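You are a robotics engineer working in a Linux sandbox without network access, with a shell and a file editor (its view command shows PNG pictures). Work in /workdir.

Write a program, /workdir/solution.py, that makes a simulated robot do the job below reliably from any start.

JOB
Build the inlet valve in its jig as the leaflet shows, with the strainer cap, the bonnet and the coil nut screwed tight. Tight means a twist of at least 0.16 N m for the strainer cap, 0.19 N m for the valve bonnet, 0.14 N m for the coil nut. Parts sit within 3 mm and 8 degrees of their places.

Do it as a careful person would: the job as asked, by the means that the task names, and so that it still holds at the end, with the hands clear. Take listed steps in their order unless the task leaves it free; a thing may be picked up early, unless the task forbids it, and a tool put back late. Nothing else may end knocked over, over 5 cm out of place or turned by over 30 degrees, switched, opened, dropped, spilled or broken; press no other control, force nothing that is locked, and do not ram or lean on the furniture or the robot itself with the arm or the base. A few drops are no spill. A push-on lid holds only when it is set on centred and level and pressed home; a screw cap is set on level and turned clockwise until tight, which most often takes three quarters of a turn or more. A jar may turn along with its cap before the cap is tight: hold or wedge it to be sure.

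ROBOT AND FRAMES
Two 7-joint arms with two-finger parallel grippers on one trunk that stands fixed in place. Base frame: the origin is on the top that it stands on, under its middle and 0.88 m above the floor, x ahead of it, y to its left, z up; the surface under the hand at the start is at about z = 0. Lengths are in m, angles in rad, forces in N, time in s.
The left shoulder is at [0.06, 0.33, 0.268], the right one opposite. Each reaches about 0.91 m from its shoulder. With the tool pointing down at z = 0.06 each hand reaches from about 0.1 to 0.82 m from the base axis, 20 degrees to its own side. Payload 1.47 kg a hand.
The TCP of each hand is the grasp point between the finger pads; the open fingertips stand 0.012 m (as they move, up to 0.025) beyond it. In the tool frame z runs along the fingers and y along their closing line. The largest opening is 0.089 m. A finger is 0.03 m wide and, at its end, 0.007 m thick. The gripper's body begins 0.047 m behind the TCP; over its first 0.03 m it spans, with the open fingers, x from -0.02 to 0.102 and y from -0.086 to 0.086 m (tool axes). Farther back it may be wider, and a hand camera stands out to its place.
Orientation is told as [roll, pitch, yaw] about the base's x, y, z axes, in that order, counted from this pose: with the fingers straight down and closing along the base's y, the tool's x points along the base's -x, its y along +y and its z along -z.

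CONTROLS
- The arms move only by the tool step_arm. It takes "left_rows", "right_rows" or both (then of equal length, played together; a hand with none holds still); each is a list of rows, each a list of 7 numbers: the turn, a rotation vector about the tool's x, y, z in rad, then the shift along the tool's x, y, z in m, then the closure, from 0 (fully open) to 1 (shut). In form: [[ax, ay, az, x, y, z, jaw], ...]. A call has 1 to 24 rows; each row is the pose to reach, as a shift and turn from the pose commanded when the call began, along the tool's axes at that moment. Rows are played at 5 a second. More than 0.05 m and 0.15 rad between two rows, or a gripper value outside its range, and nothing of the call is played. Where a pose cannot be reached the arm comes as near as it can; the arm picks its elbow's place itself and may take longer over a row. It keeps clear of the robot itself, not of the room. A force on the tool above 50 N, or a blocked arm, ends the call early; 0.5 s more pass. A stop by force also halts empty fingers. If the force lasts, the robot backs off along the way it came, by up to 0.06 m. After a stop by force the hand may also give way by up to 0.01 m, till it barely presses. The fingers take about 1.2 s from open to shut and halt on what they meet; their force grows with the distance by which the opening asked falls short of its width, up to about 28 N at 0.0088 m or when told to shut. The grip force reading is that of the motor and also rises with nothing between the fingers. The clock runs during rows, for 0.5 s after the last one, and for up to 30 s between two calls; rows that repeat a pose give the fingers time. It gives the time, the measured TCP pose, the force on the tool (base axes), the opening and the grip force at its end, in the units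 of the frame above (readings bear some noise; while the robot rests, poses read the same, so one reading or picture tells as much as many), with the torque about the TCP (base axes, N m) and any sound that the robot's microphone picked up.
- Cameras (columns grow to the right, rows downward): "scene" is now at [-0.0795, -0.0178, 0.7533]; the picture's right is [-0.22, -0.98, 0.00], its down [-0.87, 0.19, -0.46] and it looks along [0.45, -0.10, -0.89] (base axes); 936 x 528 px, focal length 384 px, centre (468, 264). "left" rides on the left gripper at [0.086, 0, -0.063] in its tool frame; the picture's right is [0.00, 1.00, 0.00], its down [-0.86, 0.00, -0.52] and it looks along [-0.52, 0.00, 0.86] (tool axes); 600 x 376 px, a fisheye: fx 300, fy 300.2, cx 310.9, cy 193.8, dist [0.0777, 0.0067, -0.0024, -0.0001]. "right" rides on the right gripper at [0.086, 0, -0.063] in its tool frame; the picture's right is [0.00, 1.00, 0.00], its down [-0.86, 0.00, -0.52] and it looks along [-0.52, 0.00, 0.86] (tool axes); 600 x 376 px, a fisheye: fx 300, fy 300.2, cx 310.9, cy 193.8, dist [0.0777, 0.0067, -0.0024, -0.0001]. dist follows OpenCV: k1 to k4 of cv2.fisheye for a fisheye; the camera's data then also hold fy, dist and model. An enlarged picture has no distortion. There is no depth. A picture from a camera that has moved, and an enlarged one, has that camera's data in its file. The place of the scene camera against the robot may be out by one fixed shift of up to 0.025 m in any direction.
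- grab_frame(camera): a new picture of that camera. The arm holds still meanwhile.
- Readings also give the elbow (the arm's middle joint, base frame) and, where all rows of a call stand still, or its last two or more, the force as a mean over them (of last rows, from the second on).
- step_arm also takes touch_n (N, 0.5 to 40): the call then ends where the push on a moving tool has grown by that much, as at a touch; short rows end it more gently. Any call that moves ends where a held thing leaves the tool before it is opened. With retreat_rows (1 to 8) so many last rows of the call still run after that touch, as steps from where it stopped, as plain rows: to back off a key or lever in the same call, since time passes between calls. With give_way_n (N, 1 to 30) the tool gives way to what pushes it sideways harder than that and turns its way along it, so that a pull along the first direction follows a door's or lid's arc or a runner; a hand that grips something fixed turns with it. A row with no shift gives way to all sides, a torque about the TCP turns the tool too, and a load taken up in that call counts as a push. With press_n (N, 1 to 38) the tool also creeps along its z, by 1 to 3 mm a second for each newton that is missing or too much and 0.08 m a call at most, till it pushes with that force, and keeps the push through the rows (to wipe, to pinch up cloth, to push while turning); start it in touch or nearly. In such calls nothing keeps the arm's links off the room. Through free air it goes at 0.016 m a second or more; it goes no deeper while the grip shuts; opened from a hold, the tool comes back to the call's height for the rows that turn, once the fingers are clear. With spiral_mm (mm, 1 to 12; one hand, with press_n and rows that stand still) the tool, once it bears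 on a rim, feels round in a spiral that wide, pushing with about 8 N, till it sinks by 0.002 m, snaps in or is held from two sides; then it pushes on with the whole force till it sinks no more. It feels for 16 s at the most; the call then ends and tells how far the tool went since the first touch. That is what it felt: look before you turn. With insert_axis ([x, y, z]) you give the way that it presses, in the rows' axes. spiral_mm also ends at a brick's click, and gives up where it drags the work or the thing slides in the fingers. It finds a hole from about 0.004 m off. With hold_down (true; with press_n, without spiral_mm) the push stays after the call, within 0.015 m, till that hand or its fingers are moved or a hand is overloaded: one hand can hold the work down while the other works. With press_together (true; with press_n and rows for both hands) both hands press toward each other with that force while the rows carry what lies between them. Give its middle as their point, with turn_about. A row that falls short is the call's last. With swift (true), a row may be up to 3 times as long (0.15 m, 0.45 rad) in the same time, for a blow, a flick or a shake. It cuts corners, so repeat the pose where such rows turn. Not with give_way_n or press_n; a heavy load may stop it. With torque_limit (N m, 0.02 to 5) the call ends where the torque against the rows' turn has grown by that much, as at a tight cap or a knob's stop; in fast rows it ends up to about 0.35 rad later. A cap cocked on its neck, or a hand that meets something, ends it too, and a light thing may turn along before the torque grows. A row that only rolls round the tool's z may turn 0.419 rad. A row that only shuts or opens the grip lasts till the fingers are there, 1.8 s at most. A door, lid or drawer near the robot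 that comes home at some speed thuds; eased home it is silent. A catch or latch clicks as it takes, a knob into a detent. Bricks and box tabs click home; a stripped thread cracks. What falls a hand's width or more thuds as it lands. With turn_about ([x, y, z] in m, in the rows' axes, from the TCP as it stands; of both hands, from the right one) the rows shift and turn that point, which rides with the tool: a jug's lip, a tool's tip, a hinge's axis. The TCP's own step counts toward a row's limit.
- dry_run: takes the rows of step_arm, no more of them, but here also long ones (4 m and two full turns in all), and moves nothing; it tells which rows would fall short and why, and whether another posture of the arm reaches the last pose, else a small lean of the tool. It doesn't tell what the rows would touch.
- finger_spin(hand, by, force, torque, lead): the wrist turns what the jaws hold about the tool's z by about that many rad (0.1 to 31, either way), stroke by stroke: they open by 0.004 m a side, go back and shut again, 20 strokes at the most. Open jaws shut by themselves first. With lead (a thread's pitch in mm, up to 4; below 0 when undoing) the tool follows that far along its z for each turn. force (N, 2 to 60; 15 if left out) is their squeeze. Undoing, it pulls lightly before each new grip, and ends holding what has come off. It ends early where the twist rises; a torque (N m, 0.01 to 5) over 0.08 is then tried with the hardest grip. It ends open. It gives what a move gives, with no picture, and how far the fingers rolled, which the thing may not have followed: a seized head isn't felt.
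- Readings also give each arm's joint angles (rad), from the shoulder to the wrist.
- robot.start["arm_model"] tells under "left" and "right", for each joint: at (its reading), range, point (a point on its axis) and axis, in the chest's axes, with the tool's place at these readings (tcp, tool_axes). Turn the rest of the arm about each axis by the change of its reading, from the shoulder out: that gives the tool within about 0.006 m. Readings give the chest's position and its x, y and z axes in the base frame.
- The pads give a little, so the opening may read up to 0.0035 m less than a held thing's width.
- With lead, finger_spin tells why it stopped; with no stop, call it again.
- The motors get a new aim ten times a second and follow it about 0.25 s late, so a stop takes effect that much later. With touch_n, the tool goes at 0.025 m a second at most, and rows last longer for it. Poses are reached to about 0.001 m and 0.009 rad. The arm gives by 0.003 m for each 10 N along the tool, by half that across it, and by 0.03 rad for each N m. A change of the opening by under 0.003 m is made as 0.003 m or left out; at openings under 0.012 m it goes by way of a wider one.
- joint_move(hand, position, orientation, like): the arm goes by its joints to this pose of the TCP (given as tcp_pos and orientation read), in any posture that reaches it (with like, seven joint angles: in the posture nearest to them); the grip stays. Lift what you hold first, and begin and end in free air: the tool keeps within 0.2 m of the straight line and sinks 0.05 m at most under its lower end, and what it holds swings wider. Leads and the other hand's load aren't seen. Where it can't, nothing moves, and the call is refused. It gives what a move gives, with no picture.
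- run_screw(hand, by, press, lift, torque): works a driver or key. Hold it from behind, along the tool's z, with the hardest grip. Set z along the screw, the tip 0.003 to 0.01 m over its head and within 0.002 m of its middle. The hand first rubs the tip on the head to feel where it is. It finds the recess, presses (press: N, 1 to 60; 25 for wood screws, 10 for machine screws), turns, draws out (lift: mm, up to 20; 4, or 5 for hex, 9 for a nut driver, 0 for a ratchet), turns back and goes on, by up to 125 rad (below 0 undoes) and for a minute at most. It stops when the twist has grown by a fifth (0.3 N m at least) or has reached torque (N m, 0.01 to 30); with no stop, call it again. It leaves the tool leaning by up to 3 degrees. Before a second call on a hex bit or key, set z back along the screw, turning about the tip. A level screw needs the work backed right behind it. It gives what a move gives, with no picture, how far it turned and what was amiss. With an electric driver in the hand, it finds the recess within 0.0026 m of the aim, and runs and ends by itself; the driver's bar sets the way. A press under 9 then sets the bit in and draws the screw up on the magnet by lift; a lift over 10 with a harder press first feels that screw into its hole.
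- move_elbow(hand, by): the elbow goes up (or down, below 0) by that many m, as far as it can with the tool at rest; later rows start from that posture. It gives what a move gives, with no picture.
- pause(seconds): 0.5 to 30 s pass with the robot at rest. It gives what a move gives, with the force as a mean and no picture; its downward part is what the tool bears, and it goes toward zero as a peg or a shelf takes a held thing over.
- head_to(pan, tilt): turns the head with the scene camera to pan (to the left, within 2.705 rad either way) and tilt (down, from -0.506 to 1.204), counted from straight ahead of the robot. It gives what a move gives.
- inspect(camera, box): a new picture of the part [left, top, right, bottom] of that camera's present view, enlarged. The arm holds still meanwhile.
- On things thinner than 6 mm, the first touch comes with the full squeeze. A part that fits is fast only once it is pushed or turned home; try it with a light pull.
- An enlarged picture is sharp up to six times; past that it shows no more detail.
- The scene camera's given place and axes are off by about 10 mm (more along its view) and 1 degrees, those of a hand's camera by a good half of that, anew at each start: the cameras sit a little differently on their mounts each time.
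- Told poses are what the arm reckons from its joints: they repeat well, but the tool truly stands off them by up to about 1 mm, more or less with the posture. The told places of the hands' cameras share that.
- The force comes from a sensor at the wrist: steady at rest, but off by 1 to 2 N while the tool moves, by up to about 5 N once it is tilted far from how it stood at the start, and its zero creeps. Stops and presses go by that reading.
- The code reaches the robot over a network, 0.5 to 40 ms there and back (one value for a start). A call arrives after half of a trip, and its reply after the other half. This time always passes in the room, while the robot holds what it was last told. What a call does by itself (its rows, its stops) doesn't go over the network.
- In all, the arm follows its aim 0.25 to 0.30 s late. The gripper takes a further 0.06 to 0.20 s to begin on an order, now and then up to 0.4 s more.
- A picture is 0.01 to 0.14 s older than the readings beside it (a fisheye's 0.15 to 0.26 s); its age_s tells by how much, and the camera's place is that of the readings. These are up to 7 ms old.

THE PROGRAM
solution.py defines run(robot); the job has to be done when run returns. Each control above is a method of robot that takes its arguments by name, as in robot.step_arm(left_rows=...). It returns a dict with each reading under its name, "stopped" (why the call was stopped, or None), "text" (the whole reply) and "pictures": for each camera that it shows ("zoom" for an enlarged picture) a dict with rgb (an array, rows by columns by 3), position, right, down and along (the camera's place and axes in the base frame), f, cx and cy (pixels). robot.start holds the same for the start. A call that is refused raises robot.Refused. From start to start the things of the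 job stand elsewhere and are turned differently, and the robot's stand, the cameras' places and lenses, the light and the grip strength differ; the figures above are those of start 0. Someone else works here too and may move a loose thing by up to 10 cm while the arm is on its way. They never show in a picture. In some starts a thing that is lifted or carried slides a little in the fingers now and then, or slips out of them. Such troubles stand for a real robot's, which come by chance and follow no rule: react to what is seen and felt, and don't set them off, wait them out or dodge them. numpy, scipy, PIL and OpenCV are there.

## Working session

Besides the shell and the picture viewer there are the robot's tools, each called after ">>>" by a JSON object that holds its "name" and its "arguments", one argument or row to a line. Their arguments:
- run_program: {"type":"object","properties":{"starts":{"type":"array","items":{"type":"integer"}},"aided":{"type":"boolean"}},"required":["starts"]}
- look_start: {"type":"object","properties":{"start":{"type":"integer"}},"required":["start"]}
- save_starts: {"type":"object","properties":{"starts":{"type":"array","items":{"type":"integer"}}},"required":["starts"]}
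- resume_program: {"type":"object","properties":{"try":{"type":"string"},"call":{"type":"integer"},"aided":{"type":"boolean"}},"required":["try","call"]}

Start 0 reads:
t: 0.0
left_tcp_pos: [0.3906, 0.0323, 0.325]
left_orientation: [0.0, 0.0, 0.0]
left_contact_force: [0.0, 0.0, 0.0]
left_wrist_torque: [0.0, 0.0, 0.0]
left_grip_width: 0.0888
left_gripper_force: 0.1
left_joint angles: [0.513, -0.12, 0.206, 1.894, 0.024, 1.367, -2.429]
left_elbow: [0.0692, 0.3132, 0.565]
right_tcp_pos: [0.1873, -0.5948, 0.2636]
right_orientation: [0.0, 0.0, 0.0]
right_contact_force: [0.0, 0.0, 0.0]
right_wrist_torque: [0.0, 0.0, 0.0]
right_grip_width: 0.0888
right_gripper_force: 0.0
right_joint angles: [-1.129, -0.639, 0.005, 2.501, 0.003, 1.279, 2.016]
right_elbow: [0.004, -0.2098, 0.5349]
chest position: [-0.0002, 0.0, 0.2679]
chest axes: [[1.0, -0.0002, 0.0], [0.0002, 1.0, 0.0], [0.0, 0.0, 1.0]]
head pan, tilt: [-0.216, 1.089]
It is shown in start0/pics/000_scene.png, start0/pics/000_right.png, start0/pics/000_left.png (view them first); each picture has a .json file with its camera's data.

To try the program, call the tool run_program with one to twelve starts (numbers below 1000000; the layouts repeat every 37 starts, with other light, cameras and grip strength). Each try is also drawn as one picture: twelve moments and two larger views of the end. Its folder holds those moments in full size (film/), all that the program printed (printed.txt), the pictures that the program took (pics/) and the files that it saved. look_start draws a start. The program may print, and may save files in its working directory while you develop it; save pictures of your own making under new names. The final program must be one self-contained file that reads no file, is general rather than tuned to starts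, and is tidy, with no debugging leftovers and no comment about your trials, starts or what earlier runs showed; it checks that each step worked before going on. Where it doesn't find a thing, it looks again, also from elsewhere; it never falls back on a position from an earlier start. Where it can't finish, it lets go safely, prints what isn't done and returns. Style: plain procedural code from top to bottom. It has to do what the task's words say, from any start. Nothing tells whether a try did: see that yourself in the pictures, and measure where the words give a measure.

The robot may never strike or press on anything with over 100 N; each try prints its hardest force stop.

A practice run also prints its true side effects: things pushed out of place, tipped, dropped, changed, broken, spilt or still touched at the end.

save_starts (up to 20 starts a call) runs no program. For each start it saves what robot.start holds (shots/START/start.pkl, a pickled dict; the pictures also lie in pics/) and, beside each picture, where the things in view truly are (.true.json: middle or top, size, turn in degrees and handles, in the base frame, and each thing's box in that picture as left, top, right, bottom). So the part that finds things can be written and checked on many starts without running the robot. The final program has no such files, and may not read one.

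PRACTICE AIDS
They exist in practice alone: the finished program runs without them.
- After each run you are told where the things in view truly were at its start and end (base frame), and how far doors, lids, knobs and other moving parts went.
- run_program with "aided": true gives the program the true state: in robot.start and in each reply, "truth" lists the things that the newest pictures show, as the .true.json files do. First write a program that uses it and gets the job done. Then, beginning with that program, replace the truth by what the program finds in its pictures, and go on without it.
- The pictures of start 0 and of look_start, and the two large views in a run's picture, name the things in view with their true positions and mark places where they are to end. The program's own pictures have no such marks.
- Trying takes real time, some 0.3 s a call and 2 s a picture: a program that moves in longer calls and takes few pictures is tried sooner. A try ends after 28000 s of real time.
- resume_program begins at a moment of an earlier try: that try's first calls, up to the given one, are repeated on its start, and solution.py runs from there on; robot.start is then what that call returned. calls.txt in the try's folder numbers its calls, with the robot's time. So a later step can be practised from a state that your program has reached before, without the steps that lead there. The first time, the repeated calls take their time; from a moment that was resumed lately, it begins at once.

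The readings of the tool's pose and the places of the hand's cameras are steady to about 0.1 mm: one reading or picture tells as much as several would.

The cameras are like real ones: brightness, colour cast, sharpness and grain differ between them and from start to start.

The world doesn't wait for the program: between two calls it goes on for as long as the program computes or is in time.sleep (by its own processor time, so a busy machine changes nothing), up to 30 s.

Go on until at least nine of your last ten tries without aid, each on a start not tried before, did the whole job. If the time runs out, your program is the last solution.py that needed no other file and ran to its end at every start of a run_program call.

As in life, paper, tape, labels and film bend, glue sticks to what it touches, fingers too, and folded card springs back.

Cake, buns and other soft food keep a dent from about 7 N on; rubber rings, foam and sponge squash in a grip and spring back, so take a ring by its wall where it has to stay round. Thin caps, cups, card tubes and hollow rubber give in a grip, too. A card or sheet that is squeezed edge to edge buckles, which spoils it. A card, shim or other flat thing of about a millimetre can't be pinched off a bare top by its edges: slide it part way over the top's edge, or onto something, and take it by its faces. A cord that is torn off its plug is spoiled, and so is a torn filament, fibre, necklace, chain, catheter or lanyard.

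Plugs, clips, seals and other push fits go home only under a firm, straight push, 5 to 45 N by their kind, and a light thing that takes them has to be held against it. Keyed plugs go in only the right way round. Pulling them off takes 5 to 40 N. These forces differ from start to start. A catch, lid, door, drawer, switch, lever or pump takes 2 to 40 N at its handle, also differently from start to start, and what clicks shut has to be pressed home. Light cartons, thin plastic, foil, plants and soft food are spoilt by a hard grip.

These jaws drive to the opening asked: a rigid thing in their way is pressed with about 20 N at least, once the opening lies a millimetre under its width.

```bash
cd /workdir; ls -laR . | head -50; cat start0/pics/*.json; nproc; free -g; python3 -V
```

```text
.:
total 16
drwxr-xr-x  4 agent agent 4096 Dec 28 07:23 .
drwxr-xr-x 22 root  root  4096 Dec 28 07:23 ..
drwxr-xr-x  2 agent agent 4096 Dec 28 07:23 pics
drwxr-xr-x  3 agent agent 4096 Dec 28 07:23 start0

./pics:
total 8
drwxr-xr-x 2 agent agent 4096 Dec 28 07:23 .
drwxr-xr-x 4 agent agent 4096 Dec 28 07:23 ..

./start0:
total 12
drwxr-xr-x 3 agent agent 4096 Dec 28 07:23 .
drwxr-xr-x 4 agent agent 4096 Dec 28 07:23 ..
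drwxr-xr-x 2 agent agent 4096 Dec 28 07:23 pics

./start0/pics:
total 1340
drwxr-xr-x 2 agent agent   4096 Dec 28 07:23 .
drwxr-xr-x 3 agent agent   4096 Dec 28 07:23 ..
-rw-r--r-- 1 agent agent    272 Jan  1  1970 000_left.json
-rw-r--r-- 1 agent agent 345443 Jan  1  1970 000_left.png
-rw-r--r-- 1 agent agent    271 Jan  1  1970 000_right.json
-rw-r--r-- 1 agent agent 312204 Jan  1  1970 000_right.png
-rw-r--r-- 1 agent agent    200 Jan  1  1970 000_scene.json
-rw-r--r-- 1 agent agent 685450 Jan  1  1970 000_scene.png
{"position": [0.3045, 0.0317, 0.3894], "right": [-0.0004, 1.0, 0.0003], "down": [0.8564, 0.0003, 0.5164], "along": [0.5164, 0.0005, -0.8564], "f": 300.0, "cx": 310.9, "cy": 193.8, "fy": 300.2, "dist": [0.0777, 0.0067, -0.0024, -0.0001], "model": "fisheye", "age_s": 0.195}{"position": [0.1012, -0.5958, 0.3273], "right": [-0.0007, 1.0, 0.0002], "down": [0.857, 0.0005, 0.5154], "along": [0.5154, 0.0006, -0.857], "f": 300.0, "cx": 310.9, "cy": 193.8, "fy": 300.2, "dist": [0.0777, 0.0067, -0.0024, -0.0001], "model": "fisheye", "age_s": 0.233}{"position": [-0.0795, -0.0178, 0.7533], "right": [-0.2153, -0.9765, 0.0], "down": [-0.8651, 0.1908, -0.464], "along": [0.4531, -0.0999, -0.8858], "f": 384.4, "cx": 468.0, "cy": 264.0, "age_s": 0.045}2
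               total        used        free      shared  buff/cache   available
Mem:               3           0           3           0           0           3
Swap:              0           0           0
Python 3.13.15
```

View /workdir/start0/pics/000_scene.png

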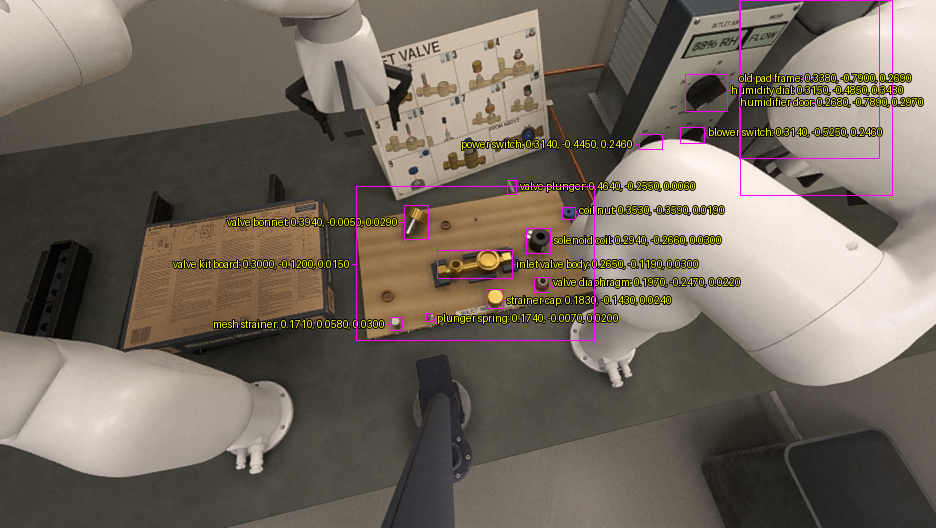

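View /workdir/start0/pics/000_left.png

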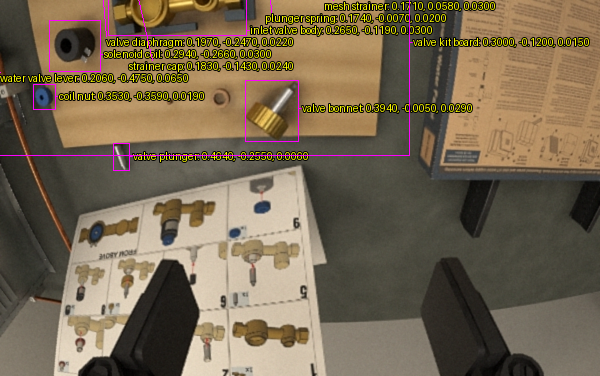

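View /workdir/start0/pics/000_right.png

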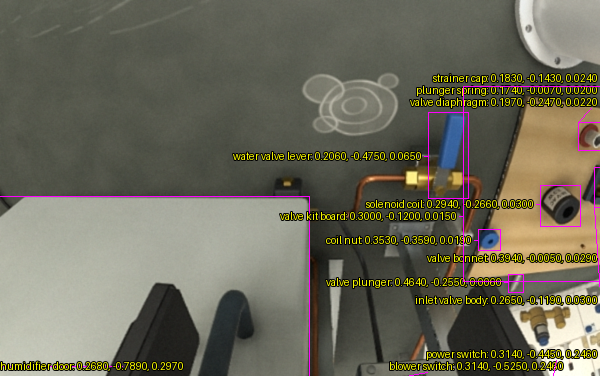

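>>> {"name": "save_starts", "arguments": {
  "starts": [0,1,2,3,4,5,6,7,8,9,10,11,12,13,14,15,16,17,18,19]
}}

```text
shots/0: start.pkl, pics/000_scene.true.json, pics/000_right.true.json, pics/000_left.true.json
shots/1: start.pkl, pics/000_scene.true.json, pics/000_right.true.json, pics/000_left.true.json
shots/2: start.pkl, pics/000_scene.true.json, pics/000_right.true.json, pics/000_left.true.json
shots/3: start.pkl, pics/000_scene.true.json, pics/000_right.true.json, pics/000_left.true.json
shots/4: start.pkl, pics/000_scene.true.json, pics/000_right.true.json, pics/000_left.true.json
shots/5: start.pkl, pics/000_scene.true.json, pics/000_right.true.json, pics/000_left.true.json
shots/6: start.pkl, pics/000_scene.true.json, pics/000_right.true.json, pics/000_left.true.json
shots/7: start.pkl, pics/000_scene.true.json, pics/000_right.true.json, pics/000_left.true.json
shots/8: start.pkl, pics/000_scene.true.json, pics/000_right.true.json, pics/000_left.true.json
shots/9: start.pkl, pics/000_scene.true.json, pics/000_right.true.json, pics/000_left.true.json
shots/10: start.pkl, pics/000_scene.true.json, pics/000_right.true.json, pics/000_left.true.json
shots/11: start.pkl, pics/000_scene.true.json, pics/000_right.true.json, pics/000_left.true.json
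shots/12: start.pkl, pics/000_scene.true.json, pics/000_right.true.json, pics/000_left.true.json
shots/13: start.pkl, pics/000_scene.true.json, pics/000_right.true.json, pics/000_left.true.json
shots/14: start.pkl, pics/000_scene.true.json, pics/000_right.true.json, pics/000_left.true.json
shots/15: start.pkl, pics/000_scene.true.json, pics/000_right.true.json, pics/000_left.true.json
shots/16: start.pkl, pics/000_scene.true.json, pics/000_right.true.json, pics/000_left.true.json
shots/17: start.pkl, pics/000_scene.true.json, pics/000_right.true.json, pics/000_left.true.json
shots/18: start.pkl, pics/000_scene.true.json, pics/000_right.true.json, pics/000_left.true.json
shots/19: start.pkl, pics/000_scene.true.json, pics/000_right.true.json, pics/000_left.true.json
```

```bash
cd /workdir; ls -la shots/0 shots/0/pics; cat shots/0/pics/000_scene.true.json; python3 -c "
import pickle
s=pickle.load(open('shots/0/start.pkl','rb'))
for k,v in s.items():
    if k!='pictures': print(k,':',v)
for k,v in s['pictures'].items(): print(k,{a:(b if a!='rgb' else b.shape) for a,b in v.items()})
"; pip list 2>/dev/null
```

```text
shots/0:
total 2788
drwxr-xr-x  3 agent agent    4096 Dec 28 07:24 .
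drwxr-xr-x 22 agent agent    4096 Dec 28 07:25 ..
drwxr-xr-x  2 agent agent    4096 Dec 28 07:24 pics
-rw-r--r--  1 agent agent 2841187 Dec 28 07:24 start.pkl

shots/0/pics:
total 1328
drwxr-xr-x 2 agent agent   4096 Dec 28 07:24 .
drwxr-xr-x 3 agent agent   4096 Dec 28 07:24 ..
-rw-r--r-- 1 agent agent    272 Jan  1  1970 000_left.json
-rw-r--r-- 1 agent agent 338981 Jan  1  1970 000_left.png
-rw-r--r-- 1 agent agent   3008 Jan  1  1970 000_left.true.json
-rw-r--r-- 1 agent agent    271 Jan  1  1970 000_right.json
-rw-r--r-- 1 agent agent 299687 Jan  1  1970 000_right.png
-rw-r--r-- 1 agent agent   3075 Jan  1  1970 000_right.true.json
-rw-r--r-- 1 agent agent    200 Jan  1  1970 000_scene.json
-rw-r--r-- 1 agent agent 680333 Jan  1  1970 000_scene.png
-rw-r--r-- 1 agent agent   3129 Jan  1  1970 000_scene.true.json
{"time_s": 0.0, "things": [{"name": "mesh strainer", "centre": [0.171, 0.058, 0.03], "size": [0.015, 0.015, 0.036], "yaw": -110.0, "tilt": 0, "foot_top_z": [0.012, 0.048], "box": [391, 317, 402, 330]}, {"name": "valve diaphragm", "centre": [0.197, -0.247, 0.022], "size": [0.032, 0.032, 0.02], "yaw": 102.0, "tilt": 0, "foot_top_z": [0.012, 0.032], "box": [534, 277, 549, 292]}, {"name": "valve plunger", "centre": [0.464, -0.255, 0.006], "size": [0.013, 0.013, 0.042], "yaw": -86.0, "tilt": 90, "foot_top_z": [-0.001, 0.014], "box": [507, 180, 516, 194]}, {"name": "plunger spring", "centre": [0.174, -0.007, 0.02], "size": [0.012, 0.012, 0.016], "yaw": 120.0, "tilt": 0, "foot_top_z": [0.012, 0.028], "box": [426, 313, 433, 321]}, {"name": "solenoid coil", "centre": [0.294, -0.266, 0.03], "size": [0.042, 0.05, 0.036], "yaw": -44.0, "tilt": 0, "foot_top_z": [0.012, 0.049], "box": [526, 228, 550, 253]}, {"name": "strainer cap", "centre": [0.183, -0.143, 0.024], "size":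 [0.032, 0.032, 0.024], "yaw": 159.0, "tilt": 0, "foot_top_z": [0.012, 0.036], "box": [487, 289, 503, 308]}, {"name": "valve bonnet", "centre": [0.394, -0.005, 0.029], "size": [0.05, 0.05, 0.071], "yaw": 140.0, "tilt": 113, "foot_top_z": [-0.008, 0.066], "box": [404, 205, 428, 239]}, {"name": "coil nut", "centre": [0.353, -0.359, 0.019], "size": [0.028, 0.028, 0.014], "yaw": -169.0, "tilt": 0, "foot_top_z": [0.012, 0.026], "box": [562, 207, 575, 219]}, {"name": "blower switch", "centre": [0.314, -0.525, 0.246], "handles": [[0.306, -0.525, 0.246]], "moves": "turns", "axis": [1.0, 0.0, 0.0], "pivot": [0.324, -0.525, 0.246], "now": 0.0, "shut_open": [0.0, 70.0], "box": [680, 127, 704, 143]}, {"name": "humidity dial", "centre": [0.315, -0.485, 0.348], "handles": [[0.306, -0.485, 0.348]], "moves": "turns", "axis": [1.0, 0.0, 0.0], "pivot": [0.324, -0.485, 0.348], "now": -0.0, "shut_open": [0.0, 270.0], "box": [685, 74, 727, 111]}, {"name": "power switch", "centre": [0.314, -0.445, 0.246], "handles": [[0.306, -0.445, 0.246]], "moves": "turns", "axis": [1.0, 0.0, 0.0], "pivot": [0.324, -0.445, 0.246], "now": 0.0, "shut_open": [0.0, 70.0], "box": [639, 134, 662, 149]}, {"name": "humidifier door", "centre": [0.268, -0.789, 0.297], "handles": [[0.225, -0.639, 0.28]], "moves": "turns", "axis": [0.0, 0.0, 1.0], "pivot": [0.272, -0.981, 0.058], "now": 0.1, "shut_open": [0.0, 112.0], "box": [740, 0, 892, 195]}, {"name": "water valve lever", "centre": [0.206, -0.475, 0.065], "handles": [[0.194, -0.475, 0.067]], "moves": "turns", "axis": [0.0, 0.0, 1.0], "pivot": [0.25, -0.475, 0.061], "now": 0.0, "shut_open": [0.0, 90.0]}, {"name": "old pad frame", "centre": [0.338, -0.79, 0.269], "size": [0.272, 0.057, 0.396], "yaw": -90.0, "tilt": 0, "foot_top_z": [0.071, 0.467], "box": [739, 0, 879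, 158]}, {"name": "inlet valve body", "centre": [0.265, -0.119, 0.03], "size": [0.154, 0.048, 0.035], "yaw": -90.0, "tilt": 0, "foot_top_z": [0.012, 0.047], "box": [437, 250, 512, 278]}, {"name": "valve kit board", "centre": [0.3, -0.12, 0.015], "size": [0.48, 0.28, 0.03], "yaw": -90.0, "tilt": 0, "foot_top_z": [0.0, 0.03], "box": [356, 186, 594, 340]}]}stopped : None
text : t: 0.0
left_tcp_pos: [0.3906, 0.0323, 0.325]
left_orientation: [0.0, 0.0, 0.0]
left_contact_force: [0.0, 0.0, 0.0]
left_wrist_torque: [0.0, 0.0, 0.0]
left_grip_width: 0.0888
left_gripper_force: 0.1
left_joint angles: [0.513, -0.12, 0.206, 1.894, 0.024, 1.367, -2.429]
left_elbow: [0.0692, 0.3132, 0.565]
right_tcp_pos: [0.1873, -0.5948, 0.2636]
right_orientation: [0.0, 0.0, 0.0]
right_contact_force: [0.0, 0.0, 0.0]
right_wrist_torque: [0.0, 0.0, 0.0]
right_grip_width: 0.0888
right_gripper_force: 0.0
right_joint angles: [-1.129, -0.639, 0.005, 2.501, 0.003, 1.279, 2.016]
right_elbow: [0.004, -0.2098, 0.5349]
chest position: [-0.0002, 0.0, 0.2679]
chest axes: [[1.0, -0.0002, 0.0], [0.0002, 1.0, 0.0], [0.0, 0.0, 1.0]]
head pan, tilt: [-0.216, 1.089]
t : 0.0
left_tcp_pos : [0.3906, 0.0323, 0.325]
left_orientation : [0.0, 0.0, 0.0]
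left_contact_force : [0.0, 0.0, 0.0]
left_wrist_torque : [0.0, 0.0, 0.0]
left_grip_width : 0.0888
left_gripper_force : 0.1
left_joint angles : [0.513, -0.12, 0.206, 1.894, 0.024, 1.367, -2.429]
left_elbow : [0.0692, 0.3132, 0.565]
right_tcp_pos : [0.1873, -0.5948, 0.2636]
right_orientation : [0.0, 0.0, 0.0]
right_contact_force : [0.0, 0.0, 0.0]
right_wrist_torque : [0.0, 0.0, 0.0]
right_grip_width : 0.0888
right_gripper_force : 0.0
right_joint angles : [-1.129, -0.639, 0.005, 2.501, 0.003, 1.279, 2.016]
right_elbow : [0.004, -0.2098, 0.5349]
chest position : [-0.0002, 0.0, 0.2679]
chest axes : [[1.0, -0.0002, 0.0], [0.0002, 1.0, 0.0], [0.0, 0.0, 1.0]]
head pan, tilt : [-0.216, 1.089]
arm_model : {'left': {'at': [0.5126, -0.12078, 0.20612, 1.89316, 0.02496, 1.36589, -2.42932], 'range': [[-3.05433, 3.05433], [-2.02458, 2.05949], [-3.05433, 3.05433], [-0.05236, 3.15905], [-3.05433, 3.05433], [-1.65806, 3.10669], [-3.05433, 3.05433]], 'point': [[0.06, 0.33, 0.0], [0.06, 0.33, 0.0], [0.0293, 0.3473, 0.2909], [0.0684, 0.3129, 0.2971], [0.3329, 0.082, 0.3035], [0.3329, 0.082, 0.3035], [0.3905, 0.0323, 0.2066]], 'axis': [[0.0, 0.0, -1.0], [0.4905, 0.8715, 0.0], [0.1049, -0.0591, -0.9927], [0.6572, 0.7534, 0.0246], [-0.7412, 0.6399, 0.2027], [0.6535, 0.7569, 0.0002], [-0.0008, 0.0004, 1.0]], 'slides': [False, False, False, False, False, False, False], 'tcp': [0.3906, 0.0322, 0.0568], 'tool_axes': [[-1.0, 0.0, -0.0008], [0.0, 1.0, -0.0004], [0.0008, -0.0004, -1.0]]}, 'right': {'at': [-1.12958, -0.63914, 0.00611, 2.50158, 0.00367, 1.2788, 2.01568], 'range': [[-3.05433, 3.05433], [-2.02458, 2.05949], [-3.05433, 3.05433], [-0.05236, 3.15905], [-3.05433, 3.05433], [-1.65806, 3.10669], [-3.05433, 3.05433]], 'point': [[0.06, -0.33, 0.0], [0.06, -0.33, 0.0], [-0.0146, -0.172, 0.2352], [0.0036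, -0.2099, 0.2665], [0.1547, -0.526, 0.2423], [0.1547, -0.526, 0.2423], [0.1874, -0.5946, 0.1453]], 'axis': [[0.0, 0.0, 1.0], [0.9042, 0.4271, 0.0], [-0.2548, 0.5393, 0.8026], [0.9021, 0.4315, -0.0036], [0.4123, -0.8645, -0.2876], [0.9026, 0.4305, -0.0001], [0.0, -0.0003, -1.0]], 'slides': [False, False, False, False, False, False, False], 'tcp': [0.1874, -0.5947, -0.0045], 'tool_axes': [[-1.0, -0.0001, 0.0], [-0.0001, 1.0, -0.0003], [0.0, -0.0003, -1.0]]}}
scene {'position': array([-0.0795, -0.0178,  0.7533]), 'right': array([-0.2153, -0.9765,  0.    ]), 'down': array([-0.8651,  0.1908, -0.464 ]), 'along': array([ 0.4531, -0.0999, -0.8858]), 'f': 384.4, 'cx': 468.0, 'cy': 264.0, 'age_s': 0.045, 'rgb': (528, 936, 3)}
right {'position': array([ 0.1012, -0.5958,  0.3273]), 'right': array([-7.e-04,  1.e+00,  2.e-04]), 'down': array([8.570e-01, 5.000e-04, 5.154e-01]), 'along': array([ 5.154e-01,  6.000e-04, -8.570e-01]), 'f': 300.0, 'cx': 310.9, 'cy': 193.8, 'fy': 300.2, 'dist': array([ 0.0777,  0.0067, -0.0024, -0.0001]), 'model': 'fisheye', 'age_s': 0.233, 'rgb': (376, 600, 3)}
left {'position': array([0.3045, 0.0317, 0.3894]), 'right': array([-4.e-04,  1.e+00,  3.e-04]), 'down': array([8.564e-01, 3.000e-04, 5.164e-01]), 'along': array([ 5.164e-01,  5.000e-04, -8.564e-01]), 'f': 300.0, 'cx': 310.9, 'cy': 193.8, 'fy': 300.2, 'dist': array([ 0.0777,  0.0067, -0.0024, -0.0001]), 'model': 'fisheye', 'age_s': 0.195, 'rgb': (376, 600, 3)}
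```

>>> {"name": "save_starts", "arguments": {
  "starts": [20,21,22,23,24,25,26,27,28,29,30,31,32,33,34,35,36]
}}

```text
shots/20: start.pkl, pics/000_scene.true.json, pics/000_right.true.json, pics/000_left.true.json
shots/21: start.pkl, pics/000_scene.true.json, pics/000_right.true.json, pics/000_left.true.json
shots/22: start.pkl, pics/000_scene.true.json, pics/000_right.true.json, pics/000_left.true.json
shots/23: start.pkl, pics/000_scene.true.json, pics/000_right.true.json, pics/000_left.true.json
shots/24: start.pkl, pics/000_scene.true.json, pics/000_right.true.json, pics/000_left.true.json
shots/25: start.pkl, pics/000_scene.true.json, pics/000_right.true.json, pics/000_left.true.json
shots/26: start.pkl, pics/000_scene.true.json, pics/000_right.true.json, pics/000_left.true.json
shots/27: start.pkl, pics/000_scene.true.json, pics/000_right.true.json, pics/000_left.true.json
shots/28: start.pkl, pics/000_scene.true.json, pics/000_right.true.json, pics/000_left.true.json
shots/29: start.pkl, pics/000_scene.true.json, pics/000_right.true.json, pics/000_left.true.json
shots/30: start.pkl, pics/000_scene.true.json, pics/000_right.true.json, pics/000_left.true.json
shots/31: start.pkl, pics/000_scene.true.json, pics/000_right.true.json, pics/000_left.true.json
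shots/32: start.pkl, pics/000_scene.true.json, pics/000_right.true.json, pics/000_left.true.json
shots/33: start.pkl, pics/000_scene.true.json, pics/000_right.true.json, pics/000_left.true.json
shots/34: start.pkl, pics/000_scene.true.json, pics/000_right.true.json, pics/000_left.true.json
shots/35: start.pkl, pics/000_scene.true.json, pics/000_right.true.json, pics/000_left.true.json
shots/36: start.pkl, pics/000_scene.true.json, pics/000_right.true.json, pics/000_left.true.json
```

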